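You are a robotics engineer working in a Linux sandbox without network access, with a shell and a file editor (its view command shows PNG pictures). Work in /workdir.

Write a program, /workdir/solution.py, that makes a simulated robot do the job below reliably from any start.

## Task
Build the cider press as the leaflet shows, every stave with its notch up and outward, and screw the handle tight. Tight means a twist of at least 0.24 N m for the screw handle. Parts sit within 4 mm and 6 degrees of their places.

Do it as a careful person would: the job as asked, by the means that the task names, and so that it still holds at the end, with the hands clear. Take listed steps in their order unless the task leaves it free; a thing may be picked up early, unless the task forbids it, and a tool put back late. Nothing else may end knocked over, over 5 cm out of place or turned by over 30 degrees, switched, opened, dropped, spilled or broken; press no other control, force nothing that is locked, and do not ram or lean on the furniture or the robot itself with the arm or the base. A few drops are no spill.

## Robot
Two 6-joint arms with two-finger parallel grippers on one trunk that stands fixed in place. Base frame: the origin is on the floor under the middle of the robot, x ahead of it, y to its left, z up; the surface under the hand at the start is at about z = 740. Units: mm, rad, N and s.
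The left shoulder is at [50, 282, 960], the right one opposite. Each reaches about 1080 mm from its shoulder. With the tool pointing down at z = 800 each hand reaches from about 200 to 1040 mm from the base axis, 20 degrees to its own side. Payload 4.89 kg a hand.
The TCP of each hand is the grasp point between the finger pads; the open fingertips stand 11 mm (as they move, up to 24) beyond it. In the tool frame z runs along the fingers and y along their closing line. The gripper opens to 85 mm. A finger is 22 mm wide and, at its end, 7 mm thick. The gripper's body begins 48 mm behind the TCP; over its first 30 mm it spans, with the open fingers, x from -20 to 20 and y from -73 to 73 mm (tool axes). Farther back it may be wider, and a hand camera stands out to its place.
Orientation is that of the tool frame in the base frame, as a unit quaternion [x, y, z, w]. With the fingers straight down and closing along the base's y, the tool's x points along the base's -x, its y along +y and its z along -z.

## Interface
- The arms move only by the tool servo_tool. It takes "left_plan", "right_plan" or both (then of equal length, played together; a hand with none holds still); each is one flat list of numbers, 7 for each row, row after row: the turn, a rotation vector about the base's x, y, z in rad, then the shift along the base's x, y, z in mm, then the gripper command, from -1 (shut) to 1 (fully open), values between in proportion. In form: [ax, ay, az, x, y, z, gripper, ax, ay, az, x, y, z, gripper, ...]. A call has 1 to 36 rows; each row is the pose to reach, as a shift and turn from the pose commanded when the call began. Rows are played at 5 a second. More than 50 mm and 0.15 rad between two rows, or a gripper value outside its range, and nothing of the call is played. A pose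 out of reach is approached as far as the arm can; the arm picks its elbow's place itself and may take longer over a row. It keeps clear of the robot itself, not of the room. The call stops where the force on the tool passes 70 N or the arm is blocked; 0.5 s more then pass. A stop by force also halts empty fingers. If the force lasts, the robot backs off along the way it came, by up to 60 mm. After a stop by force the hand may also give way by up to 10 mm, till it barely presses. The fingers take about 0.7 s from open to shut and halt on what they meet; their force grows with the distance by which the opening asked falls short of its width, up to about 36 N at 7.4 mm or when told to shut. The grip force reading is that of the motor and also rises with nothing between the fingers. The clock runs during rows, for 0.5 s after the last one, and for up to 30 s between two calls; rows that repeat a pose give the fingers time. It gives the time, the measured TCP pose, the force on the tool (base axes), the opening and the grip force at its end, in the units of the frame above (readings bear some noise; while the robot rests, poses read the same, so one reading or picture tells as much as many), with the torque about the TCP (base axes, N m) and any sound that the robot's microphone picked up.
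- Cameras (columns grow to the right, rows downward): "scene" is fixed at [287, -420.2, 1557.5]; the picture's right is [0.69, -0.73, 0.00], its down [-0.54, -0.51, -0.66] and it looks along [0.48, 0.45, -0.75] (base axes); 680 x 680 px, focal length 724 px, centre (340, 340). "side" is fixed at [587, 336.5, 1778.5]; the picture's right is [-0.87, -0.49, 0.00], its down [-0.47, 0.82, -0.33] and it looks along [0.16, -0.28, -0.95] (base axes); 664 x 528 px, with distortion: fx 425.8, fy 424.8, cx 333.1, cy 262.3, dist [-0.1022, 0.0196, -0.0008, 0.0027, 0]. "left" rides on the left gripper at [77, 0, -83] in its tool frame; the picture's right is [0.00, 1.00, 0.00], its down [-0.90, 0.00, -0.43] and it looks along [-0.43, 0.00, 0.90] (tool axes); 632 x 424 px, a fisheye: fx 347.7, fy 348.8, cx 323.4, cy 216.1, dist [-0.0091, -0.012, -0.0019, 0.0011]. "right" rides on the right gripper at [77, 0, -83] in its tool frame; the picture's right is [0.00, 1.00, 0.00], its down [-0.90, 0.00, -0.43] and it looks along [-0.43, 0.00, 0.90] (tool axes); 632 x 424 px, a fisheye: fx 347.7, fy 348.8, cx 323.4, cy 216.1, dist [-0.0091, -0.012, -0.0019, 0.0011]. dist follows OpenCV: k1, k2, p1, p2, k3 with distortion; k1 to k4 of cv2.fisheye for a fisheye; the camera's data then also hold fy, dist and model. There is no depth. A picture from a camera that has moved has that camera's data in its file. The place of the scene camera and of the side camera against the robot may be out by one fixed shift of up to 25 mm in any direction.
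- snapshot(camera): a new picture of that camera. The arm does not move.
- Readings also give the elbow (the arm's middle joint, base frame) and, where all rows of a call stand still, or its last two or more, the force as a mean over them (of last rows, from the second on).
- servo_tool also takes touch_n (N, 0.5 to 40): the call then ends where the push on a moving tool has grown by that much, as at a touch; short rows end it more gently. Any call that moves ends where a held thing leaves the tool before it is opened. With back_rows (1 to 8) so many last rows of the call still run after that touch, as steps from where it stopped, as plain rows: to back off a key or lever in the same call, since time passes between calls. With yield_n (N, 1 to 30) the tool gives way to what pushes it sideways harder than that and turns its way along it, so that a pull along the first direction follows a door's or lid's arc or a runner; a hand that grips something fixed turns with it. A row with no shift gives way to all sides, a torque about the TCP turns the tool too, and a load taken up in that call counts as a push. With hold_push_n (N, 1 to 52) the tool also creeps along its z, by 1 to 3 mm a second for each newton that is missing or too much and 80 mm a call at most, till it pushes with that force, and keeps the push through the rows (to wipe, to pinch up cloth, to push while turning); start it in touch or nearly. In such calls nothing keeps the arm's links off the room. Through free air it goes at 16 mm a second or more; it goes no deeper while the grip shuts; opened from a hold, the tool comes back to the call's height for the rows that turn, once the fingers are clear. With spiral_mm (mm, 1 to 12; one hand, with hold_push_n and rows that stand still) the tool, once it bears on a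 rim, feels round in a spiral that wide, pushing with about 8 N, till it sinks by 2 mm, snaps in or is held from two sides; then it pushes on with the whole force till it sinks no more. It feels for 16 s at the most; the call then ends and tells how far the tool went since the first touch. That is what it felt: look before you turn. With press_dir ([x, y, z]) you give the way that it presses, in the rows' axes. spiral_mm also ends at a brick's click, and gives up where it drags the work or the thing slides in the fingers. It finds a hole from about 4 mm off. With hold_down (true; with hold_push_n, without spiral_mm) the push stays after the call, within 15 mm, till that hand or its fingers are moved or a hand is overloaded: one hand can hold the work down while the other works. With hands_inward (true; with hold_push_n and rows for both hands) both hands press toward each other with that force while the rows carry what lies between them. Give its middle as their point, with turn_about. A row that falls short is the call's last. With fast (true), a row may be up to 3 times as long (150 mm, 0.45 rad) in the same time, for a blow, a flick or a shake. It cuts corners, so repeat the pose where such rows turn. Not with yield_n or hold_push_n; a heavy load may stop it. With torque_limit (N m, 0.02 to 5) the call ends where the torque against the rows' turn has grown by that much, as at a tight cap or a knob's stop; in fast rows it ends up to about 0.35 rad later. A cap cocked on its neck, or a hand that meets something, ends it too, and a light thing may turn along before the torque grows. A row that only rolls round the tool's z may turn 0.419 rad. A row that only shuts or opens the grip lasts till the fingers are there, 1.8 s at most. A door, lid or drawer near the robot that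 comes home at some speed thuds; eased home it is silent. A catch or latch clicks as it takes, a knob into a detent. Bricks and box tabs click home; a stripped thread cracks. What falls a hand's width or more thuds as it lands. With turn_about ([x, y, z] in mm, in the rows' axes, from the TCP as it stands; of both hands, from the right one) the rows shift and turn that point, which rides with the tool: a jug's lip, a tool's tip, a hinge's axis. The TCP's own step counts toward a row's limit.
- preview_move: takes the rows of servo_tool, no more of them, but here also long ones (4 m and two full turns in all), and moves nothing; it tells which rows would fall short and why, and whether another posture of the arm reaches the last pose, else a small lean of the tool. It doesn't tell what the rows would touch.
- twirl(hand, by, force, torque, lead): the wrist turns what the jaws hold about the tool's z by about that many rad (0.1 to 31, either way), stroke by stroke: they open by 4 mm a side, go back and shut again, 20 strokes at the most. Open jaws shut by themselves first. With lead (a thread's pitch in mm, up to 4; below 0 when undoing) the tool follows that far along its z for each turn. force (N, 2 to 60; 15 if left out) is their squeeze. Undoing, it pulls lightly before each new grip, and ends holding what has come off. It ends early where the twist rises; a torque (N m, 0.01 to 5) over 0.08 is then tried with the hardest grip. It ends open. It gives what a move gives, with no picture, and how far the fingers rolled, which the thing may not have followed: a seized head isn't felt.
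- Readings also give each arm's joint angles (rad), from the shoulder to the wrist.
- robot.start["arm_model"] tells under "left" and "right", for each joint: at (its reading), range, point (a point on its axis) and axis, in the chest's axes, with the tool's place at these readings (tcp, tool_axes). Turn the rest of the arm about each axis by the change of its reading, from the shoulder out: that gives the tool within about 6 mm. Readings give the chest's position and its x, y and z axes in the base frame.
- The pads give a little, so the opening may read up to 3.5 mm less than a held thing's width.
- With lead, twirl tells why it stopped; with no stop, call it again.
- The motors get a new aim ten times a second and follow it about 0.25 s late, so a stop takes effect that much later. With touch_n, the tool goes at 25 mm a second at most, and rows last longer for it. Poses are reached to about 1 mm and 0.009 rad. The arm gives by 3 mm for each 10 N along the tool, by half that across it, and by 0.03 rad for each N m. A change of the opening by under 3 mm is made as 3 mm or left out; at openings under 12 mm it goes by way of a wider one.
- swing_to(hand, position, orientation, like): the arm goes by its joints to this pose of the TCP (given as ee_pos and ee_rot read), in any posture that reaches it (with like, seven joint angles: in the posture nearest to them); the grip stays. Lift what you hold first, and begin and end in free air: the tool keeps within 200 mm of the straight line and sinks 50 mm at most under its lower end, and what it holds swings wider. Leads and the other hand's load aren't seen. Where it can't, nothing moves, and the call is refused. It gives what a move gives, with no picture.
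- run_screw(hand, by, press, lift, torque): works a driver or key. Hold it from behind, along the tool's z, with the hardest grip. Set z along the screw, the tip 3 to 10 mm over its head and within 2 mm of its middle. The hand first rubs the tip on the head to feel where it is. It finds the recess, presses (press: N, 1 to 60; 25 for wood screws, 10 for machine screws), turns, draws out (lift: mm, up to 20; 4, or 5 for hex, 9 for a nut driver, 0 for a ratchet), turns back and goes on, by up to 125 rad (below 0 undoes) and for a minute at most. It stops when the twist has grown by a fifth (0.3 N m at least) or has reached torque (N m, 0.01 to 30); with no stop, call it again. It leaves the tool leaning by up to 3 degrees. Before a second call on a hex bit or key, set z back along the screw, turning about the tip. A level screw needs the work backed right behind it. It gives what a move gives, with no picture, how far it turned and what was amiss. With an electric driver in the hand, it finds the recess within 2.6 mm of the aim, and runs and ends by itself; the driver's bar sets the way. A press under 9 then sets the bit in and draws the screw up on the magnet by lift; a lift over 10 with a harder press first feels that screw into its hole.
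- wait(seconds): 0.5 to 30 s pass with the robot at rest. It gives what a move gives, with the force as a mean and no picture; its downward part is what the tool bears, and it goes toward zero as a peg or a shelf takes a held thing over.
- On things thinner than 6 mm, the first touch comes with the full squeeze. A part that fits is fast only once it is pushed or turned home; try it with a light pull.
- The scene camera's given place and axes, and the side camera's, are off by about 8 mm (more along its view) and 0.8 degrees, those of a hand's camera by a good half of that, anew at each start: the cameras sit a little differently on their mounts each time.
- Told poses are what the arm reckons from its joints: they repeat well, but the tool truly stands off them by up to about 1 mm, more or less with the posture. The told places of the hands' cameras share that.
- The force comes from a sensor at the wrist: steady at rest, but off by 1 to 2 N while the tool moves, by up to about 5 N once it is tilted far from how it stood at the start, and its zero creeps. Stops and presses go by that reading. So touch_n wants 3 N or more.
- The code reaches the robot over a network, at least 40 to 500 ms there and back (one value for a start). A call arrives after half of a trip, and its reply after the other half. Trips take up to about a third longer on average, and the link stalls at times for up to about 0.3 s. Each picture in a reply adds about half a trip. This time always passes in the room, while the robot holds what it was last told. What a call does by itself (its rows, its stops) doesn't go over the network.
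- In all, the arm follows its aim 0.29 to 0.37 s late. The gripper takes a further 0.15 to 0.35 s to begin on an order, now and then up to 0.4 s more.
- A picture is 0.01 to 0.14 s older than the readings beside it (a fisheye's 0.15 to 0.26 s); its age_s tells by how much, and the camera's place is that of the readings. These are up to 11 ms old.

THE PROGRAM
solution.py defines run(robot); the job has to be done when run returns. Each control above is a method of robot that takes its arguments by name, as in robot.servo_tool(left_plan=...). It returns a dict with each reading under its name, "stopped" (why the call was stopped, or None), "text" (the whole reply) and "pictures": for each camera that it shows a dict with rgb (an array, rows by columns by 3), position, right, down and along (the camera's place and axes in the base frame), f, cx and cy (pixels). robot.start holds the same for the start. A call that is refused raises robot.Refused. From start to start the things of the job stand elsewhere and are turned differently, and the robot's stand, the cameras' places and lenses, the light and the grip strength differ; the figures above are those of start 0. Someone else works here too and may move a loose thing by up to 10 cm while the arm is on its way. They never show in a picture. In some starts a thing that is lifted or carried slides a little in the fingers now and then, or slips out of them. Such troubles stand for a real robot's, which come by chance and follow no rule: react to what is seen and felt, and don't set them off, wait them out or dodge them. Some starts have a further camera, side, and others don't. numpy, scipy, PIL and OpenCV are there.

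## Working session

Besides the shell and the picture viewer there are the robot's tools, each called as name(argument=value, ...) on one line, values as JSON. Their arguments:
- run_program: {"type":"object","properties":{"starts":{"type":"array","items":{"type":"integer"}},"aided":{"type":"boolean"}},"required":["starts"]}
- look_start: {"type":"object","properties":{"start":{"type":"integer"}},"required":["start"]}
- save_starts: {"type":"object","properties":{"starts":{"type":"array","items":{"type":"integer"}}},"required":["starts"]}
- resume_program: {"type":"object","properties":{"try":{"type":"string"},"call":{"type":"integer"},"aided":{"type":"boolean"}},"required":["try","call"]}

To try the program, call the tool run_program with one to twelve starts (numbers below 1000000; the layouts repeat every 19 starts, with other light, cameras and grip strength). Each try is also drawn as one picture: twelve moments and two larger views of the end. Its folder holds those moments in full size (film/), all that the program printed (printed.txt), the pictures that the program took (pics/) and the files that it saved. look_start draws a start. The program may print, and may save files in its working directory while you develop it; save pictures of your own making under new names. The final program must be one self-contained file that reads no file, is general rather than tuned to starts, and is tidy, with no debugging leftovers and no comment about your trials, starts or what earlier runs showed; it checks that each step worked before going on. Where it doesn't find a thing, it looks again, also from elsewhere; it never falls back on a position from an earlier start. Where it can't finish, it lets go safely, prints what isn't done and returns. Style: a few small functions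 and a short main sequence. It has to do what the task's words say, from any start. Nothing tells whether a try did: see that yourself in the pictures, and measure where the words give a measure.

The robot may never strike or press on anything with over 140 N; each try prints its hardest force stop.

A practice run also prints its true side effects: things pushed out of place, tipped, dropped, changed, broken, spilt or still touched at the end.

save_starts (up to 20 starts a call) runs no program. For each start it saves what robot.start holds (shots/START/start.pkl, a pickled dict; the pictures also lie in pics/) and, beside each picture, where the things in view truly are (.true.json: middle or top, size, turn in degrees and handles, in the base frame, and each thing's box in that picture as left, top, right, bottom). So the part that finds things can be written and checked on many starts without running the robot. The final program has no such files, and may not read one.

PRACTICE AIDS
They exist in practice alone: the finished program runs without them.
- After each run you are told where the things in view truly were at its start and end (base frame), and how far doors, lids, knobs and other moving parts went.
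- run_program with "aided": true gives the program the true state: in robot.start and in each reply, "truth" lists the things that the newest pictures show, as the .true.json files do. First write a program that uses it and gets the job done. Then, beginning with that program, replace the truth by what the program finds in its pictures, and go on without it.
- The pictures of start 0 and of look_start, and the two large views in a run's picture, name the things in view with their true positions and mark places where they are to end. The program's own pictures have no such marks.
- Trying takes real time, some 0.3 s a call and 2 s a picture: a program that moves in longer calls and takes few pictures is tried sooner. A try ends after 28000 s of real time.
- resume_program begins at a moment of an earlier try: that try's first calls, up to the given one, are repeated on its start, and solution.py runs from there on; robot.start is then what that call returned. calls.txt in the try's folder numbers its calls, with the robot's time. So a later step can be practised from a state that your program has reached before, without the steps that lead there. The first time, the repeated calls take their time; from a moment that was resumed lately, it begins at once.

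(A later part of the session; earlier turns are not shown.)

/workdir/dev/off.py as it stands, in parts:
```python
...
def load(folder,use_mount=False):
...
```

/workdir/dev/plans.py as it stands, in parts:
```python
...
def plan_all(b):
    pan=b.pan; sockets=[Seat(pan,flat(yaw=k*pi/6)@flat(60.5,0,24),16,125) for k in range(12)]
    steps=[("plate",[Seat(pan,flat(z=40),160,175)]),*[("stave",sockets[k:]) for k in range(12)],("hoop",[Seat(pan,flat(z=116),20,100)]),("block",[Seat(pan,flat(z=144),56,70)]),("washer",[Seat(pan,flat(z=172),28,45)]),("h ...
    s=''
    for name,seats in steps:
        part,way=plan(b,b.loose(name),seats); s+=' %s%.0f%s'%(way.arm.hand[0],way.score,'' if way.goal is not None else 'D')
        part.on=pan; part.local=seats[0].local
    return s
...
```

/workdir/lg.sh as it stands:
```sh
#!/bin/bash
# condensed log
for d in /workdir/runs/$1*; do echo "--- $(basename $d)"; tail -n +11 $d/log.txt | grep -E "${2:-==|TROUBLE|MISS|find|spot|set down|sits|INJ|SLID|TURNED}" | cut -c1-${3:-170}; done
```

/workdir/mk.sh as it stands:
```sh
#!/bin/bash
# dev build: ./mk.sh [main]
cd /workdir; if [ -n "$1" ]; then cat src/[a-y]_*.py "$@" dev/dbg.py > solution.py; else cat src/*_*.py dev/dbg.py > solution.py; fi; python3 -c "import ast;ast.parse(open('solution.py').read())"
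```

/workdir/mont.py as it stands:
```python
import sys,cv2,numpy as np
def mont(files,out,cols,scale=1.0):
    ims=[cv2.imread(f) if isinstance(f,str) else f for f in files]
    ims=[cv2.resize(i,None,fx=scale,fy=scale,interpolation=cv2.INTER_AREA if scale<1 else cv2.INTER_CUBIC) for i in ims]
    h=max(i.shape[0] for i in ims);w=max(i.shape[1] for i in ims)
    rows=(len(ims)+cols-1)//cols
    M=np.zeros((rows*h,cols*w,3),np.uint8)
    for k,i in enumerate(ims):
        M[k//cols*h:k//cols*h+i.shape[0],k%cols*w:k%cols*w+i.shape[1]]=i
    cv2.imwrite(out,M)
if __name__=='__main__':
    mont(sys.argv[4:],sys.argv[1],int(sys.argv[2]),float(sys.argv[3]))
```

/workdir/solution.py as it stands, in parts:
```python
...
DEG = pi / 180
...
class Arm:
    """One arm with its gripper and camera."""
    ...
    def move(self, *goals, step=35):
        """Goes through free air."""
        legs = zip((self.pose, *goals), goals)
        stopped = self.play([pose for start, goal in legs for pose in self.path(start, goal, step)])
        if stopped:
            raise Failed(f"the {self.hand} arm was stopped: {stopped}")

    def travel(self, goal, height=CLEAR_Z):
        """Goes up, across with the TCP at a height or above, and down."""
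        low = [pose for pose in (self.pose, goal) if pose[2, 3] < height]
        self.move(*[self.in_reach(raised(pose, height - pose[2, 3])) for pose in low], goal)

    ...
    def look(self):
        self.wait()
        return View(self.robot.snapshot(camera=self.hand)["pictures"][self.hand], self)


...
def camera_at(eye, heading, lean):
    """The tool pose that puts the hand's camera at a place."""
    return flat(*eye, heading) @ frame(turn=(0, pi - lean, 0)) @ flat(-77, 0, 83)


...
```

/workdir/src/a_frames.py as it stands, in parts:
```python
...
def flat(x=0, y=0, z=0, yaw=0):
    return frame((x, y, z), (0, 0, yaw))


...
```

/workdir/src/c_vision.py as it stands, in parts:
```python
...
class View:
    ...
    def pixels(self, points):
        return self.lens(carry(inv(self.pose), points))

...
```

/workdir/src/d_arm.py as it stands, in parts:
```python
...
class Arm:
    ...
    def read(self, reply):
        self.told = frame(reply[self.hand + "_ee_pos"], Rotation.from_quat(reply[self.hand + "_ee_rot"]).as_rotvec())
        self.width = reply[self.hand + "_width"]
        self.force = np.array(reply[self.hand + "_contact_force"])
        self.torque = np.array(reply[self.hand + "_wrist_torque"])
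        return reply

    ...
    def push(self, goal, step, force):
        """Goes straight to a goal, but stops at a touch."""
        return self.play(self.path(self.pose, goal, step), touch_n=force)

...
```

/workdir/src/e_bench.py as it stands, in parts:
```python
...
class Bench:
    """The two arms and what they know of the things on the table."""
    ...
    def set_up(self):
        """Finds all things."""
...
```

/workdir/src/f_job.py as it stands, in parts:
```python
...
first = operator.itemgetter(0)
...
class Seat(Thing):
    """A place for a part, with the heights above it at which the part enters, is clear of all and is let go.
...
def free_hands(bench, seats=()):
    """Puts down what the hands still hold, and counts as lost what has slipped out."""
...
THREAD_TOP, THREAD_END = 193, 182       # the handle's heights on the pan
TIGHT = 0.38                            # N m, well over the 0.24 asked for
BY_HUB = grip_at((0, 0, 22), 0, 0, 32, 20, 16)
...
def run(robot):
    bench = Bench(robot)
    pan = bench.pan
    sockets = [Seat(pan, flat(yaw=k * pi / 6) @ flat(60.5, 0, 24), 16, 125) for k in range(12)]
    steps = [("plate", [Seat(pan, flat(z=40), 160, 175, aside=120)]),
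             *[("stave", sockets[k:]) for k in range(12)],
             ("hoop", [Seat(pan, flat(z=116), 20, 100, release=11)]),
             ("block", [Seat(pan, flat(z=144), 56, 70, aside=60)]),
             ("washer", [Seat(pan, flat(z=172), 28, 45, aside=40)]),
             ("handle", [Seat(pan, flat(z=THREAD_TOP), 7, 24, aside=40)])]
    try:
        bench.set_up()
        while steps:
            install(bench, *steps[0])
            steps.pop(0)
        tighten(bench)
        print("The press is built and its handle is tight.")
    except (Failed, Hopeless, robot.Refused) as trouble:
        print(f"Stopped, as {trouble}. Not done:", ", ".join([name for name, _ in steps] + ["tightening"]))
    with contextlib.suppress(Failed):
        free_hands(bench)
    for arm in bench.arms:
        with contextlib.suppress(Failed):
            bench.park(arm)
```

```bash
cd /workdir; ls -t v | head -40; ls dev; ls runs | head -12; ls runs/001*/ runs/002*/ 2>/dev/null | head -40
```

```text
a.png
b.png
det11.png
det9.png
det6.png
det3.png
det0.png
det12.png
det10.png
det7.png
det5.png
det4.png
det2.png
det1.png
c.png
base0.py
cal.pkl
cal.py
col.py
dbg.py
det.py
e1.py
e10.py
e11.py
e12.py
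e13.py
e2.py
e3.py
e4.py
e5.py
e5lib.py
e6.py
e7.py
e8.py
e9.py
fal.py
fal2.py
fal3.py
fal4.py
fit1.pkl
fit1.py
fit2.pkl
fit2.py
fit3.py
fit4.py
fs.py
mkres.py
off.py
plans.py
prev.py
reach.py
reachpan.py
reg.py
rk.py
show.py
tip.py
trk.py
trk2.py
vt.py
zs.py
002_start5
003_start0
004_start8
005_start0
005_start1
005_start10
005_start11
005_start12
005_start2
005_start3
005_start4
005_start5
runs/002_start5/:
pics
```

```bash
cd /workdir; ls runs/002_start5/pics runs/003_start0/pics pics | head -60; cat dev/e1.py | head -40
```

```text
pics:

runs/002_start5/pics:
000_left.json
000_left.png
000_right.json
000_right.png
000_scene.json
000_scene.png
000_side.json
000_side.png

runs/003_start0/pics:
000_left.json
000_left.png
000_right.json
000_right.png
000_scene.json
000_scene.png
000_side.json
000_side.png
006_left.json
006_left.png
011_left.json
011_left.png
016_left.json
016_left.png
021_left.json
021_left.png
026_left.json
026_left.png
031_left.json
031_left.png
036_left.json
036_left.png
043_right.json
043_right.png
048_right.json
048_right.png
053_right.json
053_right.png
058_right.json
058_right.png
063_right.json
063_right.png
068_right.json
068_right.png
def run(robot):
    print(robot.start.keys())
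    L=Arm(robot,'left');R=Arm(robot,'right')
    t=time.time()
    r=R.go(R.p+[0,0,20]); print(r['text'],r.keys(),list(r['pictures']),time.time()-t)
    pan=np.array([752,99,790.])
    d=np.radians
    def look(A,tag,target,dist,yaw=0,pitch=0):
        p,Rm=A.view(target,dist,d(yaw),d(pitch))
        z=max(1020,p[2]); 
        A.go([*A.p[:2],max(A.p[2],1020)]); A.go([*p[:2],z],Rm); r=A.go(p,Rm,hold=2)
        print(tag,p.round(1),A.pose()[0],r['time_s'],r[A.h+'_joint angles'])
        r=snap(robot,A.h,tag)
        return r
    r=look(L,'pan1',pan,300,0,-25); print(r['text'])
    look(L,'pan2',pan,280,0,15)
    look(L,'hoop1',[680,374,750],180,0,-25)
    look(L,'hoop2',[680,374,750],200,0,25)
    look(L,'st1',[850,334,840],150,-15,35)
    look(L,'st2',[878,444,840],140,-75,35)
    look(L,'leaf',[1020,100,860],280,0,20)
    L.go([*L.p[:2],1050]);L.go([560,380,1050],R0)
    look(R,'plate1',[714,-131,840],150,0,-25)
    look(R,'plate2',[714,-131,800],180,0,25)
    look(R,'block1',[688,-355,768],150,0,-25)
    look(R,'handle1',[610,-265,760],150,0,-25)
    look(R,'handle2',[610,-265,760],150,0,25)
    look(R,'washer1',[600,-70,750],150,0,-25)
    dump()
```

```bash
cd /workdir; python3 -c "
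import cv2
im=cv2.imread('runs/003_start0/pics/036_left.png'); im=cv2.rotate(im,cv2.ROTATE_180); cv2.imwrite('v/a.png',cv2.resize(im,None,fx=2.4,fy=2.4,interpolation=cv2.INTER_CUBIC))"; ls runs/004_start8/pics | tr '\n' ' '
```

```text
000_left.json 000_left.png 000_right.json 000_right.png 000_scene.json 000_scene.png 000_side.json 000_side.png 002_left.json 002_left.png 005_left.json 005_left.png 007_left.json 007_left.png 012_left.json 012_left.png 014_left.json 014_left.png 018_left.json 018_left.png 022_left.json 022_left.png 027_left.json 027_left.png 032_left.json 032_left.png 037_left.json 037_left.png 042_left.json 042_left.png 047_left.json 047_left.png 052_left.json 052_left.png 057_left.json 057_left.png 062_left.json 062_left.png 067_left.json 067_left.png 072_left.json 072_left.png 077_left.json 077_left.png 082_right.json 082_right.png 084_right.json 084_right.png 087_right.json 087_right.png 091_right.json 091_right.png 093_right.json 093_right.png 097_right.json 097_right.png 100_right.json 100_right.png 105_right.json 105_right.png 109_right.json 109_right.png 114_right.json 114_right.png 118_right.json 118_right.png 123_right.json 123_right.png 128_right.json 128_right.png 133_right.json 133_right.png 137_right.json 137_right.png 142_right.json 142_right.png 146_right.json 146_right.png 151_right.json 151_right.png 155_right.json 155_right.png 163_left.json 163_left.png 164_right.json 164_right.png 166_left.json 166_left.png 167_right.json 167_right.png 169_left.json 169_left.png 170_right.json 170_right.png 172_left.json 172_left.png 173_right.json 173_right.png 
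```

View /workdir/v/a.png

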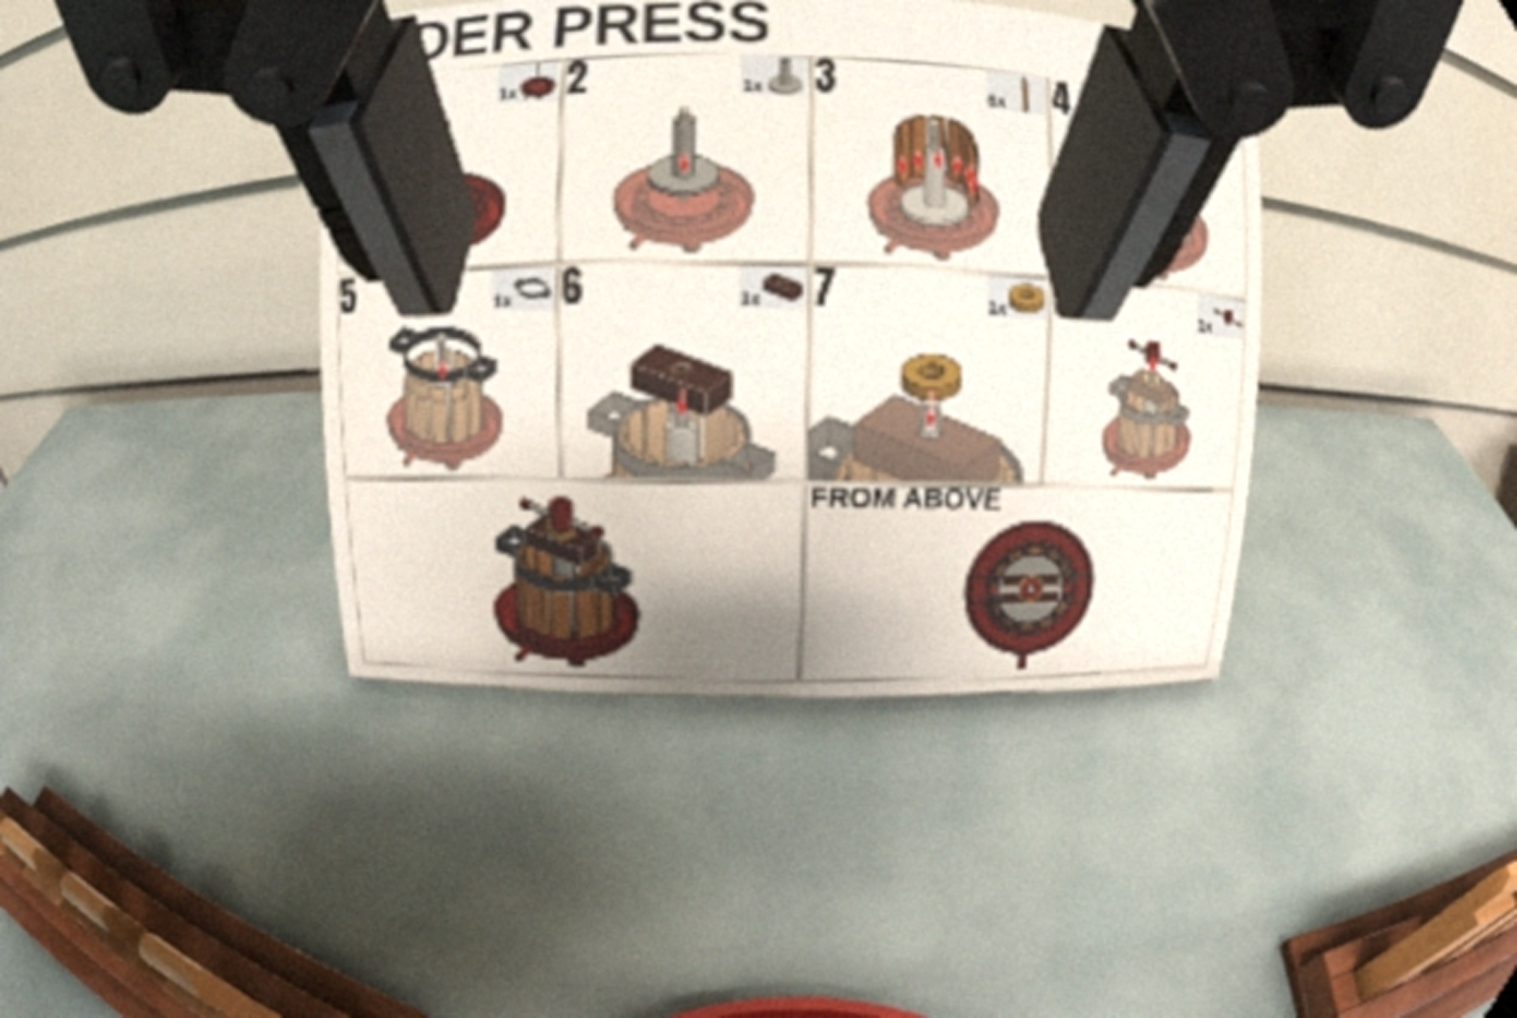

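```bash
cd /workdir; cp solution.py /tmp/sol_full.py; cat > dev/e14.py <<'E'
def run(robot):
    L = Arm(robot, "left")
    from PIL import Image
    L.travel(camera_at((800, 60, 1080), 0, 40 * DEG), 1050)
    v = L.look()
    for k, (x, y, z) in enumerate(((880, 60, 1010), (900, 20, 1000), (900, -30, 1000))):
        L.move(camera_at((x, y, z), 0, 80 * DEG), step=15)
        L.look()
E
python3 - <<'E'
import json,numpy as np
print(json.load(open('/workdir/runs/003_start0/pics/036_left.json')))
E
```

```text
{'position': [799.8, 113.8, 1053.3], 'right': [-0.0044, 1.0, -0.0037], 'down': [0.6704, 0.0056, 0.7419], 'along': [0.7419, 0.0007, -0.6704], 'f': 347.7, 'cx': 323.4, 'cy': 216.1, 'fy': 348.8, 'dist': [-0.0091, -0.012, -0.0019, 0.0011], 'model': 'fisheye', 'age_s': 0.167}
```

```bash
cd /workdir; python3 - <<'E'
import json,numpy as np
c=json.load(open('/workdir/runs/003_start0/pics/036_left.json'))
R=np.array([c['right'],c['down'],c['along']]).T; o=np.array(c['position'])
def ray(u,v):
    u,v=631-u/2.4,423-v/2.4; x,y=(u-c['cx'])/c['f'],(v-c['cy'])/c['fy']; r=np.hypot(x,y); t=r
    for _ in range(9): t=r/np.polyval([*c['dist'][::-1],1],t*t)
    return R@[np.sin(t)*x/r,np.sin(t)*y/r,np.cos(t)]
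P=[o+ray(*p)*(740-o[2])/ray(*p)[2] for p in((352,675),(1217,678))]; print(P)
e=(P[0]-P[1])/np.linalg.norm(P[0]-P[1])
for p,k in(((320,370),0),((325,230),0),((1262,300),1),((1258,170),1)):
    d=ray(*p); print((o+d*((P[k]-o)@e)/(d@e)).round())
A=P[0]; Bp=o+ray(325,230)*((P[0]-o)@e)/(ray(325,230)@e); n=np.cross(e,Bp-A); n/=np.linalg.norm(n); print('n',n)
for name,p in dict(s3=(935,190),s4=(1150,200),top=(800,60),title=(700,0)).items():
    d=ray(*p); print(name,(o+d*((A-o)@n)/(d@n)).round())
E
```

```text
[array([1015.36368308,  302.18385464,  740.        ]), array([1011.50292886, -129.74702533,  740.        ])]
[1087.  302.  868.]
[1124.  301.  920.]
[1105. -131.  903.]
[1139. -131.  956.]
n [ 0.85595265 -0.00765081 -0.51699761]
s3 [1128.   32.  930.]
s4 [1130.  -69.  935.]
top [1157.   89.  977.]
title [1172.  131. 1001.]
```

```bash
cd /workdir; python3 - <<'E'
exec(open('/workdir/dev/off.py').read())
V,_=load('/workdir/runs/026_start119',True); v=V[2]
g=np.mgrid[500:1000:2,-400:500:2,740:741].reshape(3,-1).T; px=v.pixels(g)
P=[g[norm(px-q,axis=1).argmin()] for q in ((403/1.25,113/1.25),(90/1.25,160/1.25))]; print(P)
E
```

```text
[array([698, 234, 740]), array([ 722, -190,  740])]
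```

```bash
cd /workdir; cat > dev/e14.py <<'E'
def run(robot):
    A = Arm(robot, "right")
    n = np.array((-0.855, -0.048, 0.517))
    A.travel(camera_at((600, -100, 1100), 3 * DEG, 60 * DEG), 1050)
    for p in ((828, -29, 930), (834, -130, 930)):
        A.push(camera_at(p + 150 * n, 3 * DEG, 60 * DEG), 10, 5)
        A.push(camera_at(p + 120 * n, 3 * DEG, 60 * DEG), 5, 4)
        A.look()
    A.move(camera_at((600, -100, 1100), 3 * DEG, 60 * DEG))
E
./mk.sh dev/e14.py
```

```text
(no output)
```

run_program(starts=[119])

```text
start 119: the program ran to its end; ended at 24 s after 10 calls; force stops 0; side effects: none; picture: runs/028_start119/film.png
truly, at the start (base frame, mm): cider press pan middle [407.0, -12.0, 840.0], turned -81.0 degrees; basket stave middle [548.0, 377.0, 806.0], turned 168.0 degrees; basket stave middle [540.0, 340.0, 806.0], turned 168.0 degrees; basket stave middle [532.0, 303.0, 806.0], turned 168.0 degrees; basket stave middle [524.0, 265.0, 806.0], turned 168.0 degrees; basket stave middle [517.0, 228.0, 806.0], turned 168.0 degrees; basket stave middle [509.0, 191.0, 806.0], turned 168.0 degrees; basket stave middle [532.0, -208.0, 806.0], turned -176.0 degrees; basket stave middle [534.0, -246.0, 806.0], turned -176.0 degrees; basket stave middle [537.0, -284.0, 806.0], turned -176.0 degrees; basket stave middle [539.0, -322.0, 806.0], turned -176.0 degrees; basket stave middle [542.0, -360.0, 806.0], turned -176.0 degrees; basket stave middle [544.0, -398.0, 806.0], turned -176.0 degrees; basket hoop middle [328.0, 255.0, 750.0], turned 36.0 degrees; pressing plate middle [410.0, -200.0, 792.0], turned -90.0 degrees; pressing block middle [429.0, -409.0, 754.0], turned 82.0 degrees
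truly, at the end (base frame, mm): cider press pan middle [407.0, -12.0, 840.0], turned -81.0 degrees; basket stave middle [548.0, 377.0, 806.0], turned 168.0 degrees; basket stave middle [540.0, 340.0, 806.0], turned 168.0 degrees; basket stave middle [532.0, 303.0, 806.0], turned 168.0 degrees; basket stave middle [524.0, 265.0, 806.0], turned 168.0 degrees; basket stave middle [517.0, 228.0, 806.0], turned 168.0 degrees; basket stave middle [509.0, 191.0, 806.0], turned 168.0 degrees; basket stave middle [532.0, -208.0, 806.0], turned -176.0 degrees; basket stave middle [534.0, -246.0, 806.0], turned -176.0 degrees; basket stave middle [537.0, -284.0, 806.0], turned -176.0 degrees; basket stave middle [539.0, -322.0, 806.0], turned -176.0 degrees; basket stave middle [542.0, -360.0, 806.0], turned -176.0 degrees; basket stave middle [544.0, -398.0, 806.0], turned -176.0 degrees; basket hoop middle [328.0, 255.0, 750.0], turned 36.0 degrees; pressing plate middle [410.0, -200.0, 792.0], turned -90.0 degrees; pressing block middle [429.0, -409.0, 754.0], turned 82.0 degrees
```

```bash
cd /workdir; ./mk.sh; python3 - <<'E'
import pickle,cv2,numpy as np,glob
L=pickle.load(open(sorted(glob.glob('runs/*start119'))[-1]+'/views.pkl','rb'))
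ims=[cv2.resize(cv2.rotate(e['pic']['rgb'],cv2.ROTATE_180)[130:,150:480],None,fx=2.4,fy=2.4,interpolation=cv2.INTER_CUBIC) for e in L]
cv2.imwrite('v/a.png',np.hstack(ims)[...,::-1])
E
```

```text
(no output)
```

View /workdir/v/a.png

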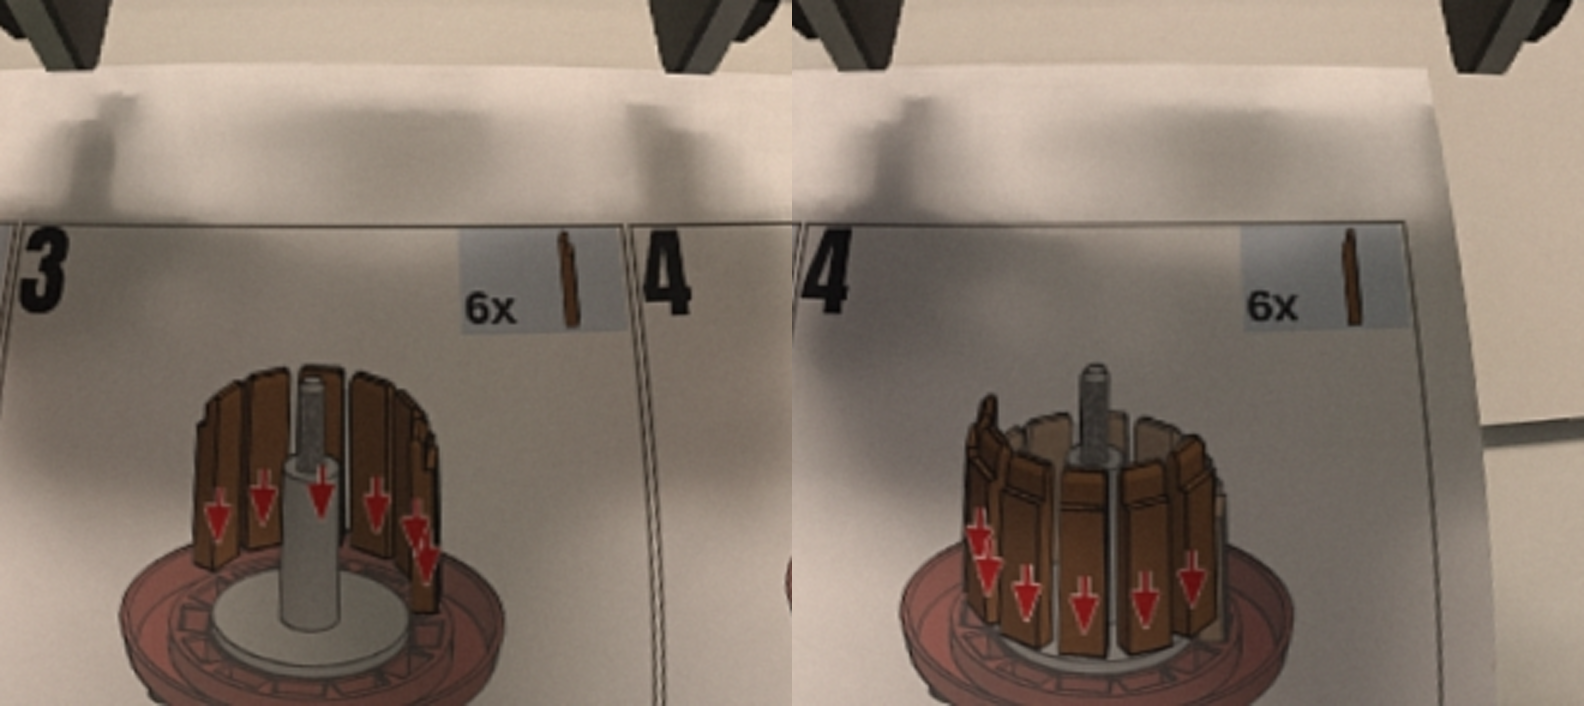

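```bash
cd /workdir; python3 - <<'E'
import pickle,cv2,numpy as np,glob
L=pickle.load(open(sorted(glob.glob('runs/*start119'))[-1]+'/views.pkl','rb'))
ims=[cv2.resize(np.clip(cv2.rotate(e['pic']['rgb'],cv2.ROTATE_180)[260:,180:380]*1.7,0,255).astype(np.uint8),None,fx=3.6,fy=3.6,interpolation=cv2.INTER_CUBIC) for e in L]
cv2.imwrite('v/a.png',np.hstack(ims)[...,::-1])
E
```

```text
(no output)
```

View /workdir/v/a.png

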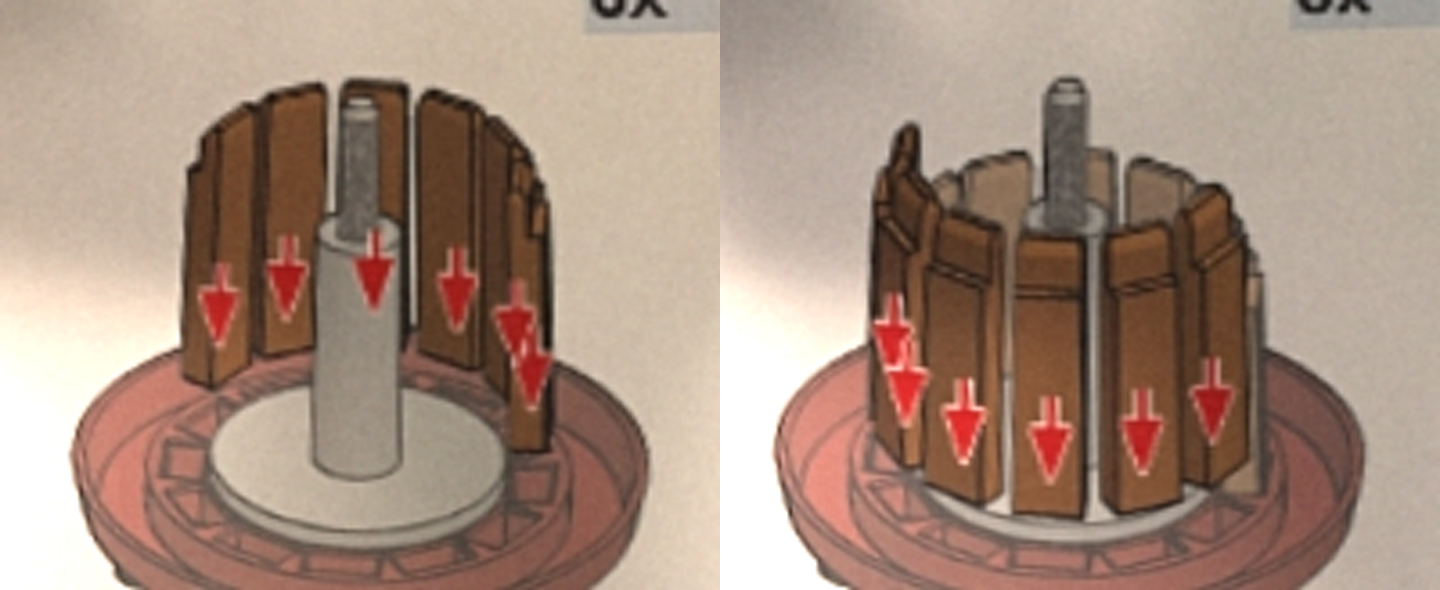

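```bash
cd /workdir; python3 - <<'E'
def sub(f,a,b):
    s=open(f).read(); assert s.count(a)==1,(f,a,s.count(a)); open(f,'w').write(s.replace(a,b))
F='src/f_job.py'
s=open(F).read()
a=s.index('def run(robot):')
s=s[:a]+'''def leaflet(pan):
    """The steps in their order: which part goes where. The six staves opposite the spout come first."""
    sockets = [Seat(pan, flat(yaw=k * pi / 6) @ flat(60.5, 0, 24), 16, 125) for k in range(1, 13)]
    return [("plate", [Seat(pan, flat(z=40), 160, 175, aside=120)]),
            *[("stave", sockets[k:]) for k in range(12)],
            ("hoop", [Seat(pan, flat(z=116), 20, 100, release=11)]),
            ("block", [Seat(pan, flat(z=144), 56, 70, aside=60)]),
            ("washer", [Seat(pan, flat(z=172), 28, 45, aside=40)]),
            ("handle", [Seat(pan, flat(z=THREAD_TOP, yaw=THREAD_START), 7, 24, aside=40)])]


def run(robot):
    bench = Bench(robot)
    steps = leaflet(bench.pan)
'''+s[s.index('    try:\n        bench.set_up()'):]
open(F,'w').write(s)
sub(F,'''TIGHT = 0.38 ''','''THREAD_START = 27 * DEG                 # set on so, the handle ends in line with the block
TIGHT = 0.38 ''')
s=open('dev/plans.py').read()
a=s.index('    pan=b.pan; sockets'); b=s.index("    s=''")
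s=s[:a]+'    pan=b.pan; steps=leaflet(pan)\n'+s[b:]
open('dev/plans.py','w').write(s)
E
tail -22 src/f_job.py; ./mk.sh; timeout 560 python3 dev/plans.py
```

```text
            ("block", [Seat(pan, flat(z=144), 56, 70, aside=60)]),
            ("washer", [Seat(pan, flat(z=172), 28, 45, aside=40)]),
            ("handle", [Seat(pan, flat(z=THREAD_TOP, yaw=THREAD_START), 7, 24, aside=40)])]


def run(robot):
    bench = Bench(robot)
    steps = leaflet(bench.pan)
    try:
        bench.set_up()
        while steps:
            install(bench, *steps[0])
            steps.pop(0)
        tighten(bench)
        print("The press is built and its handle is tight.")
    except (Failed, Hopeless, robot.Refused) as trouble:
        print(f"Stopped, as {trouble}. Not done:", ", ".join([name for name, _ in steps] + ["tightening"]))
    with contextlib.suppress(Failed):
        free_hands(bench)
    for arm in bench.arms:
        with contextlib.suppress(Failed):
            bench.park(arm)
 0  r54 r50 r52 l60 l66 l65 l65 l65 r65 r65 l56 r55 r56 l64 r56 r61 r57 spots 12
14  r54 l60 l60 l60 l66 l66 l66 r66 r66 r66 r64 r62 r61 l64 r62 r62 r65 spots 12
13  r54 l58 l58 l65 l64 l64 l64 r65 r65 r65 r64 r63 r61 l62 r61 r64 r63 spots 12
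12  r50 r64 r64 r64 r64 r63 l58 l60 l59 l65 r63 l66 l65 l64 r63 r63 r64 spots 12
11  r54 r59 r59 l57 l57 l58 l65 l64 l64 r65 r65 r64 r64 l61 l63 r65 r58 spots 12
10  r51 r55 r55 l59 l66 l65 l65 l65 l64 r57 r65 r63 r62 l63 l61 r65 r54 spots 12
 8  r54 l57 l57 l63 l63 l64 l63 r66 r66 r65 r64 r63 r61 l63 r49 r65 r61 spots 12
 7  r54 l65 l59 r59 r59 r59 l58 l63 l65 l65 r65 r66 r65 l63 r61 r65 r64 spots 12
 6  r54 r59 r58 l59 r59 r59 l58 l58 l64 l65 l65 r65 r65 l64 r62 l65 r64 spots 12
 5  r52 l59 l58 r58 l64 r64 l65 l65 l63 r64 r64 r62 r57 l62 r61 r65 r12 spots 12
 9  r54 l42 l55 r50 r54 r49 l14 l60 l66 l66 r60 r65 r63 l61 r54 l61 r51 spots 12
 4  r54 l59 l58 r58 l65 l58 r58 l65 l64 r64 r64 r63 r61 l62 r62 r65 r61 spots 12
 3  r54 l58 l57 l64 l64 l63 l63 r65 r65 r65 r65 r64 r62 l61 r61 r65 r55 spots 12
 2  r53 r65 r65 r65 r58 l57 l58 l58 l64 l65 l64 r65 r64 l63 r61 r65 r65 spots 12
15  r54 l50 r56 l59 l65 l65 l65 r65 l64 r65 r64 r63 r56 l64 r62 r65 r64 spots 12
16  r54 l65 r57 l58 r57 r58 l58 r57 l64 l65 l64 r64 r64 l62 r62 r65 r63 spots 12
 1  r54 r50 l59 r55 l66 l65 l65 l65 l64 r59 r65 r63 r61 l61 r61 r65 r61 spots 12
[17, 18]
```

```bash
cd /workdir; python3 - <<'E'
def sub(f,a,b):
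    s=open(f).read(); assert s.count(a)==1,(f,a,s.count(a)); open(f,'w').write(s.replace(a,b))
F='src/f_job.py'
sub(F,'''    with contextlib.suppress(Failed):
        free_hands(bench)
    for arm in bench.arms:
        with contextlib.suppress(Failed):
''','''    with contextlib.suppress(Failed, robot.Refused):
        free_hands(bench)
    for arm in bench.arms:
        with contextlib.suppress(Failed, robot.Refused):
''')
E
./mk.sh
```

```text
(no output)
```

run_program(starts=[129,130,131,132,134,142])

```text
start 129: the program ran to its end; ended at 1202 s after 573 calls; force stops 0; side effects: none; picture: runs/029_start129/film.png
truly, at the start (base frame, mm): cider press pan middle [708.0, 13.0, 840.0], turned -97.0 degrees; basket stave middle [737.0, 425.0, 806.0], turned 173.0 degrees; basket stave middle [732.0, 387.0, 806.0], turned 173.0 degrees; basket stave middle [728.0, 350.0, 806.0], turned 173.0 degrees; basket stave middle [723.0, 312.0, 806.0], turned 173.0 degrees; basket stave middle [719.0, 274.0, 806.0], turned 173.0 degrees; basket stave middle [714.0, 236.0, 806.0], turned 173.0 degrees; basket stave middle [808.0, -149.0, 806.0], turned 173.0 degrees; basket stave middle [803.0, -186.0, 806.0], turned 173.0 degrees; basket stave middle [798.0, -224.0, 806.0], turned 173.0 degrees; basket stave middle [793.0, -262.0, 806.0], turned 173.0 degrees; basket stave middle [788.0, -299.0, 806.0], turned 173.0 degrees; basket stave middle [783.0, -337.0, 806.0], turned 173.0 degrees; basket hoop middle [566.0, 292.0, 750.0], turned 80.0 degrees; pressing plate middle [494.0, -77.0, 792.0], turned -107.0 degrees; pressing block middle [658.0, -370.0, 754.0], turned 133.0 degrees
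truly, at the end (base frame, mm): cider press pan middle [708.0, 13.0, 840.0], turned -97.0 degrees; basket stave middle [776.0, 35.0, 820.0], turned 23.0 degrees; basket stave middle [781.0, 4.0, 820.0], turned -7.0 degrees; basket stave middle [757.0, 60.0, 820.0], turned 53.0 degrees; basket stave middle [697.0, 67.0, 820.0], turned 113.0 degrees; basket stave middle [673.0, 47.0, 820.0], turned 143.0 degrees; basket stave middle [744.0, -45.0, 820.0], turned -67.0 degrees; basket stave middle [728.0, 72.0, 820.0], turned 83.0 degrees; basket stave middle [661.0, 18.0, 820.0], turned 174.0 degrees; basket stave middle [665.0, -13.0, 820.0], turned -156.0 degrees; basket stave middle [685.0, -38.0, 820.0], turned -127.0 degrees; basket stave middle [713.0, -49.0, 820.0], turned -97.0 degrees; basket stave middle [769.0, -26.0, 820.0], turned -37.0 degrees; basket hoop middle [721.0, 11.0, 866.0], turned 84.0 degrees; pressing plate middle [721.0, 11.0, 832.0], turned -113.0 degrees; pressing block middle [721.0, 11.0, 898.0], turned -97.0 degrees
the left arm was stopped: stopped in row 27 (left hand): the held thing left the tool; the commanded pose is now the measured one
The press is built and its handle is tight.

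start 130: the program ran to its end; ended at 1129 s after 553 calls; force stops 0; side effects: none; picture: runs/029_start130/film.png
truly, at the start (base frame, mm): cider press pan middle [547.0, 31.0, 840.0], turned 90.0 degrees; basket stave middle [622.0, 423.0, 806.0], turned -178.0 degrees; basket stave middle [624.0, 385.0, 806.0], turned -178.0 degrees; basket stave middle [625.0, 347.0, 806.0], turned -178.0 degrees; basket stave middle [627.0, 309.0, 806.0], turned -178.0 degrees; basket stave middle [628.0, 271.0, 806.0], turned -178.0 degrees; basket stave middle [630.0, 233.0, 806.0], turned -178.0 degrees; basket stave middle [684.0, -198.0, 806.0], turned -172.0 degrees; basket stave middle [690.0, -236.0, 806.0], turned -172.0 degrees; basket stave middle [695.0, -274.0, 806.0], turned -172.0 degrees; basket stave middle [701.0, -311.0, 806.0], turned -172.0 degrees; basket stave middle [706.0, -349.0, 806.0], turned -172.0 degrees; basket stave middle [711.0, -386.0, 806.0], turned -172.0 degrees; basket hoop middle [449.0, 308.0, 750.0], turned 140.0 degrees; pressing plate middle [563.0, -233.0, 792.0], turned 2.0 degrees; pressing block middle [574.0, -411.0, 754.0], turned 170.0 degrees
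truly, at the end (base frame, mm): cider press pan middle [547.0, 31.0, 840.0], turned 90.0 degrees; basket stave middle [504.0, 83.0, 820.0], turned 120.0 degrees; basket stave middle [594.0, 31.0, 820.0], turned 0.0 degrees; basket stave middle [473.0, 30.0, 820.0], turned -180.0 degrees; basket stave middle [587.0, 1.0, 820.0], turned -30.0 degrees; basket stave middle [482.0, 0.0, 820.0], turned -150.0 degrees; basket stave middle [565.0, -22.0, 820.0], turned -60.0 degrees; basket stave middle [564.0, 83.0, 820.0], turned 60.0 degrees; basket stave middle [504.0, -22.0, 820.0], turned -120.0 degrees; basket stave middle [586.0, 61.0, 820.0], turned 30.0 degrees; basket stave middle [534.0, -30.0, 820.0], turned -90.0 degrees; basket stave middle [534.0, 91.0, 820.0], turned 90.0 degrees; basket stave middle [482.0, 60.0, 820.0], turned 150.0 degrees; basket hoop middle [534.0, 30.0, 866.0], turned 90.0 degrees; pressing plate middle [534.0, 30.0, 832.0], turned 33.0 degrees; pressing block middle [535.0, 30.0, 898.0], turned -91.0 degrees
The press is built and its handle is tight.

start 131: the program ran to its end; ended at 1276 s after 599 calls; force stops 0; side effects: none; picture: runs/029_start131/film.png
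truly, at the start (base frame, mm): cider press pan middle [456.0, 132.0, 840.0], turned -99.0 degrees; basket stave middle [513.0, 520.0, 806.0], turned 180.0 degrees; basket stave middle [513.0, 482.0, 806.0], turned 180.0 degrees; basket stave middle [513.0, 444.0, 806.0], turned 180.0 degrees; basket stave middle [512.0, 406.0, 806.0], turned 180.0 degrees; basket stave middle [512.0, 368.0, 806.0], turned 180.0 degrees; basket stave middle [512.0, 330.0, 806.0], turned 180.0 degrees; basket stave middle [541.0, -114.0, 806.0], turned -158.0 degrees; basket stave middle [555.0, -149.0, 806.0], turned -158.0 degrees; basket stave middle [570.0, -184.0, 806.0], turned -158.0 degrees; basket stave middle [584.0, -219.0, 806.0], turned -158.0 degrees; basket stave middle [599.0, -255.0, 806.0], turned -158.0 degrees; basket stave middle [613.0, -290.0, 806.0], turned -158.0 degrees; basket hoop middle [338.0, 410.0, 750.0], turned 33.0 degrees; pressing plate middle [419.0, -107.0, 792.0], turned -83.0 degrees; pressing block middle [282.0, -40.0, 754.0], turned -9.0 degrees
truly, at the end (base frame, mm): cider press pan middle [456.0, 132.0, 840.0], turned -99.0 degrees; basket stave middle [524.0, 152.0, 820.0], turned 22.0 degrees; basket stave middle [516.0, 93.0, 820.0], turned -38.0 degrees; basket stave middle [506.0, 178.0, 820.0], turned 52.0 degrees; basket stave middle [528.0, 122.0, 820.0], turned -8.0 degrees; basket stave middle [477.0, 190.0, 820.0], turned 82.0 degrees; basket stave middle [446.0, 186.0, 820.0], turned 112.0 degrees; basket stave middle [421.0, 167.0, 820.0], turned 141.0 degrees; basket stave middle [408.0, 139.0, 820.0], turned 172.0 degrees; basket stave middle [412.0, 108.0, 820.0], turned -158.0 degrees; basket stave middle [430.0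, 82.0, 820.0], turned -128.0 degrees; basket stave middle [459.0, 70.0, 820.0], turned -98.0 degrees; basket stave middle [490.0, 74.0, 820.0], turned -69.0 degrees; basket hoop middle [468.0, 130.0, 866.0], turned 82.0 degrees; pressing plate middle [469.0, 130.0, 832.0], turned -78.0 degrees; pressing block middle [468.0, 129.0, 898.0], turned 83.0 degrees
the plate is not where it was
the left arm was stopped: stopped in row 4 (left hand): the held thing left the tool; the commanded pose is now the measured one
The press is built and its handle is tight.

start 132: the program ran to its end; ended at 1196 s after 561 calls; force stops 0; side effects: none; picture: runs/029_start132/film.png
truly, at the start (base frame, mm): cider press pan middle [557.0, 131.0, 840.0], turned -95.0 degrees; basket stave middle [691.0, 502.0, 806.0], turned 174.0 degrees; basket stave middle [687.0, 465.0, 806.0], turned 174.0 degrees; basket stave middle [683.0, 427.0, 806.0], turned 174.0 degrees; basket stave middle [679.0, 389.0, 806.0], turned 174.0 degrees; basket stave middle [675.0, 351.0, 806.0], turned 174.0 degrees; basket stave middle [671.0, 313.0, 806.0], turned 174.0 degrees; basket stave middle [768.0, -88.0, 806.0], turned 169.0 degrees; basket stave middle [761.0, -125.0, 806.0], turned 169.0 degrees; basket stave middle [753.0, -162.0, 806.0], turned 169.0 degrees; basket stave middle [746.0, -199.0, 806.0], turned 169.0 degrees; basket stave middle [739.0, -237.0, 806.0], turned 169.0 degrees; basket stave middle [731.0, -274.0, 806.0], turned 169.0 degrees; basket hoop middle [497.0, 439.0, 750.0], turned -137.0 degrees; pressing plate middle [501.0, -126.0, 792.0], turned 47.0 degrees; pressing block middle [552.0, -330.0, 754.0], turned 80.0 degrees
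truly, at the end (base frame, mm): cider press pan middle [557.0, 131.0, 840.0], turned -95.0 degrees; basket stave middle [624.0, 156.0, 820.0], turned 25.0 degrees; basket stave middle [595.0, 75.0, 820.0], turned -65.0 degrees; basket stave middle [604.0, 180.0, 820.0], turned 55.0 degrees; basket stave middle [619.0, 95.0, 820.0], turned -35.0 degrees; basket stave middle [575.0, 191.0, 820.0], turned 85.0 degrees; basket stave middle [630.0, 125.0, 820.0], turned -5.0 degrees; basket stave middle [544.0, 185.0, 820.0], turned 114.0 degrees; basket stave middle [520.0, 165.0, 820.0], turned 144.0 degrees; basket stave middle [509.0, 136.0, 820.0], turned 175.0 degrees; basket stave middle [515.0, 105.0, 820.0], turned -156.0 degrees; basket stave middle [535.0, 80.0, 820.0], turned -125.0 degrees; basket stave middle [564.0, 70.0, 820.0], turned -95.0 degrees; basket hoop middle [570.0, 130.0, 866.0], turned -95.0 degrees; pressing plate middle [570.0, 130.0, 832.0], turned 72.0 degrees; pressing block middle [570.0, 130.0, 898.0], turned 87.0 degrees
the hoop is not where it was
The press is built and its handle is tight.

start 134: the program ran to its end; ended at 1365 s after 590 calls; force stops 0; side effects: none; picture: runs/029_start134/film.png
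truly, at the start (base frame, mm): cider press pan middle [475.0, 180.0, 840.0], turned -80.0 degrees; basket stave middle [560.0, 532.0, 806.0], turned -177.0 degrees; basket stave middle [562.0, 494.0, 806.0], turned -177.0 degrees; basket stave middle [564.0, 456.0, 806.0], turned -177.0 degrees; basket stave middle [566.0, 418.0, 806.0], turned -177.0 degrees; basket stave middle [568.0, 380.0, 806.0], turned -177.0 degrees; basket stave middle [569.0, 342.0, 806.0], turned -177.0 degrees; basket stave middle [590.0, -53.0, 806.0], turned 179.0 degrees; basket stave middle [589.0, -91.0, 806.0], turned 179.0 degrees; basket stave middle [589.0, -129.0, 806.0], turned 179.0 degrees; basket stave middle [588.0, -167.0, 806.0], turned 179.0 degrees; basket stave middle [587.0, -205.0, 806.0], turned 179.0 degrees; basket stave middle [586.0, -243.0, 806.0], turned 179.0 degrees; basket hoop middle [391.0, 421.0, 750.0], turned 11.0 degrees; pressing plate middle [476.0, -62.0, 792.0], turned -172.0 degrees; pressing block middle [792.0, -174.0, 754.0], turned -67.0 degrees
truly, at the end (base frame, mm): cider press pan middle [475.0, 180.0, 840.0], turned -80.0 degrees; basket stave middle [534.0, 221.0, 820.0], turned 41.0 degrees; basket stave middle [545.0, 162.0, 820.0], turned -20.0 degrees; basket stave middle [508.0, 239.0, 820.0], turned 70.0 degrees; basket stave middle [477.0, 242.0, 820.0], turned 100.0 degrees; basket stave middle [449.0, 229.0, 820.0], turned 130.0 degrees; basket stave middle [430.0, 203.0, 820.0], turned 160.0 degrees; basket stave middle [441.0, 144.0, 820.0], turned -139.0 degrees; basket stave middle [467.0, 126.0, 820.0], turned -109.0 degrees; basket stave middle [497.0, 124.0, 820.0], turned -80.0 degrees; basket stave middle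 [547.0, 192.0, 820.0], turned 10.0 degrees; basket stave middle [526.0, 136.0, 820.0], turned -49.0 degrees; basket stave middle [428.0, 172.0, 820.0], turned -170.0 degrees; basket hoop middle [488.0, 181.0, 866.0], turned -79.0 degrees; pressing plate middle [487.0, 182.0, 832.0], turned -161.0 degrees; pressing block middle [487.0, 182.0, 898.0], turned 100.0 degrees
the right arm was stopped: stopped in row 5 (right hand): the held thing left the tool; the commanded pose is now the measured one
The press is built and its handle is tight.

start 142: the program ran to its end; ended at 1342 s after 593 calls; force stops 1, the hardest at 70 N; side effects: none; picture: runs/029_start142/film.png
truly, at the start (base frame, mm): cider press pan middle [829.0, 88.0, 840.0], turned 176.0 degrees; basket stave middle [917.0, 438.0, 806.0], turned 155.0 degrees; basket stave middle [901.0, 404.0, 806.0], turned 155.0 degrees; basket stave middle [885.0, 369.0, 806.0], turned 155.0 degrees; basket stave middle [869.0, 335.0, 806.0], turned 155.0 degrees; basket stave middle [853.0, 300.0, 806.0], turned 155.0 degrees; basket stave middle [838.0, 266.0, 806.0], turned 155.0 degrees; basket stave middle [830.0, -93.0, 806.0], turned -177.0 degrees; basket stave middle [831.0, -131.0, 806.0], turned -177.0 degrees; basket stave middle [833.0, -169.0, 806.0], turned -177.0 degrees; basket stave middle [835.0, -207.0, 806.0], turned -177.0 degrees; basket stave middle [837.0, -245.0, 806.0], turned -177.0 degrees; basket stave middle [839.0, -282.0, 806.0], turned -177.0 degrees; basket hoop middle [649.0, 447.0, 750.0], turned -92.0 degrees; pressing plate middle [712.0, -112.0, 792.0], turned -95.0 degrees; pressing block middle [719.0, -296.0, 754.0], turned 56.0 degrees
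truly, at the end (base frame, mm): cider press pan middle [829.0, 88.0, 840.0], turned 176.0 degrees; basket stave middle [862.0, 126.0, 820.0], turned 56.0 degrees; basket stave middle [883.0, 103.0, 820.0], turned 26.0 degrees; basket stave middle [832.0, 136.0, 820.0], turned 86.0 degrees; basket stave middle [889.0, 72.0, 820.0], turned -4.0 degrees; basket stave middle [774.0, 50.0, 820.0], turned -154.0 degrees; basket stave middle [794.0, 25.0, 820.0], turned -124.0 degrees; basket stave middle [801.0, 130.0, 820.0], turned 116.0 degrees; basket stave middle [778.0, 109.0, 820.0], turned 147.0 degrees; basket stave middle [768.0, 80.0, 820.0], turned 177.0 degrees; basket stave middle [854.0, 21.0, 820.0], turned -64.0 degrees; basket stave middle [824.0, 15.0, 820.0], turned -93.0 degrees; basket stave middle [878.0, 41.0, 820.0], turned -34.0 degrees; basket hoop middle [828.0, 76.0, 866.0], turned 177.0 degrees; pressing plate middle [827.0, 76.0, 832.0], turned -82.0 degrees; pressing block middle [827.0, 76.0, 898.0], turned -3.0 degrees
the block is not where it was
The press is built and its handle is tight.
```

```bash
cd /workdir; ./lg.sh 029 'TROUBLE|MISS|spot|DETOUR|TURNED|twist 0.[3-9]|: handle|sits handle' 110
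```

```text
--- 029_start129
159: TROUBLE the left arm was stopped: stopped in row 27 (left hand): the held thing left the tool; the comman
510: sits handle [-0.2 0.3 -0.1|-0.0 0.2 0.1]
514: handle [-0.0 -0.0 193.0|0.0 0.0 27.5]
522: handle [-0.0 -0.0 182.0|0.0 0.0 0.0]
568: twist 0.51
572: handle [-0.0 -0.0 182.0|0.0 0.0 178.8]
--- 029_start130
494: sits handle [-0.6 0.6 -0.1|-0.1 -0.1 0.1]
498: handle [0.0 -0.0 194.0|0.0 0.0 27.5]
506: handle [0.0 -0.0 183.0|0.0 0.0 -0.0]
548: twist 0.58
552: handle [0.0 -0.0 183.0|0.0 0.0 178.8]
--- 029_start131
76: TROUBLE the plate is not where it was
471: TROUBLE the left arm was stopped: stopped in row 4 (left hand): the held thing left the tool; the command
528: sits handle [0.2 0.1 0.1|-0.4 0.0 0.0]
532: handle [0.0 0.0 193.0|0.0 0.0 28.6]
540: handle [0.0 0.0 182.0|0.0 0.0 9.2]
590: twist 0.31
594: twist 0.38
598: handle [0.0 0.0 182.0|0.0 0.0 179.9]
--- 029_start132
401: TROUBLE the hoop is not where it was
506: sits handle [-0.9 0.5 0.1|-0.1 -0.1 0.6]
510: handle [0.0 0.0 194.0|0.0 0.0 27.5]
518: handle [0.0 0.0 180.0|0.0 0.0 2.3]
556: twist 0.41
560: handle [0.0 0.0 183.0|0.0 0.0 176.5]
--- 029_start134
177: TROUBLE the right arm was stopped: stopped in row 5 (right hand): the held thing left the tool; the comma
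531: sits handle [0.1 0.4 0.3|-0.2 0.2 0.1]
535: handle [-0.0 0.0 193.0|0.0 0.0 27.5]
543: handle [-0.0 0.0 183.0|0.0 0.0 1.1]
585: twist 0.46
589: handle [-0.0 0.0 182.0|0.0 0.0 175.3]
--- 029_start142
421: TROUBLE the block is not where it was
501: sits handle [0.2 0.0 -0.1|-0.3 0.0 -0.6]
506: handle [-0.0 0.0 193.0|0.0 0.0 26.4]
514: handle [-0.0 0.0 181.0|0.0 0.0 14.9]
572: twist 0.32
576: twist 0.31
584: twist 0.37
588: twist 0.44
592: handle [-0.0 0.0 181.0|0.0 0.0 177.6]
```

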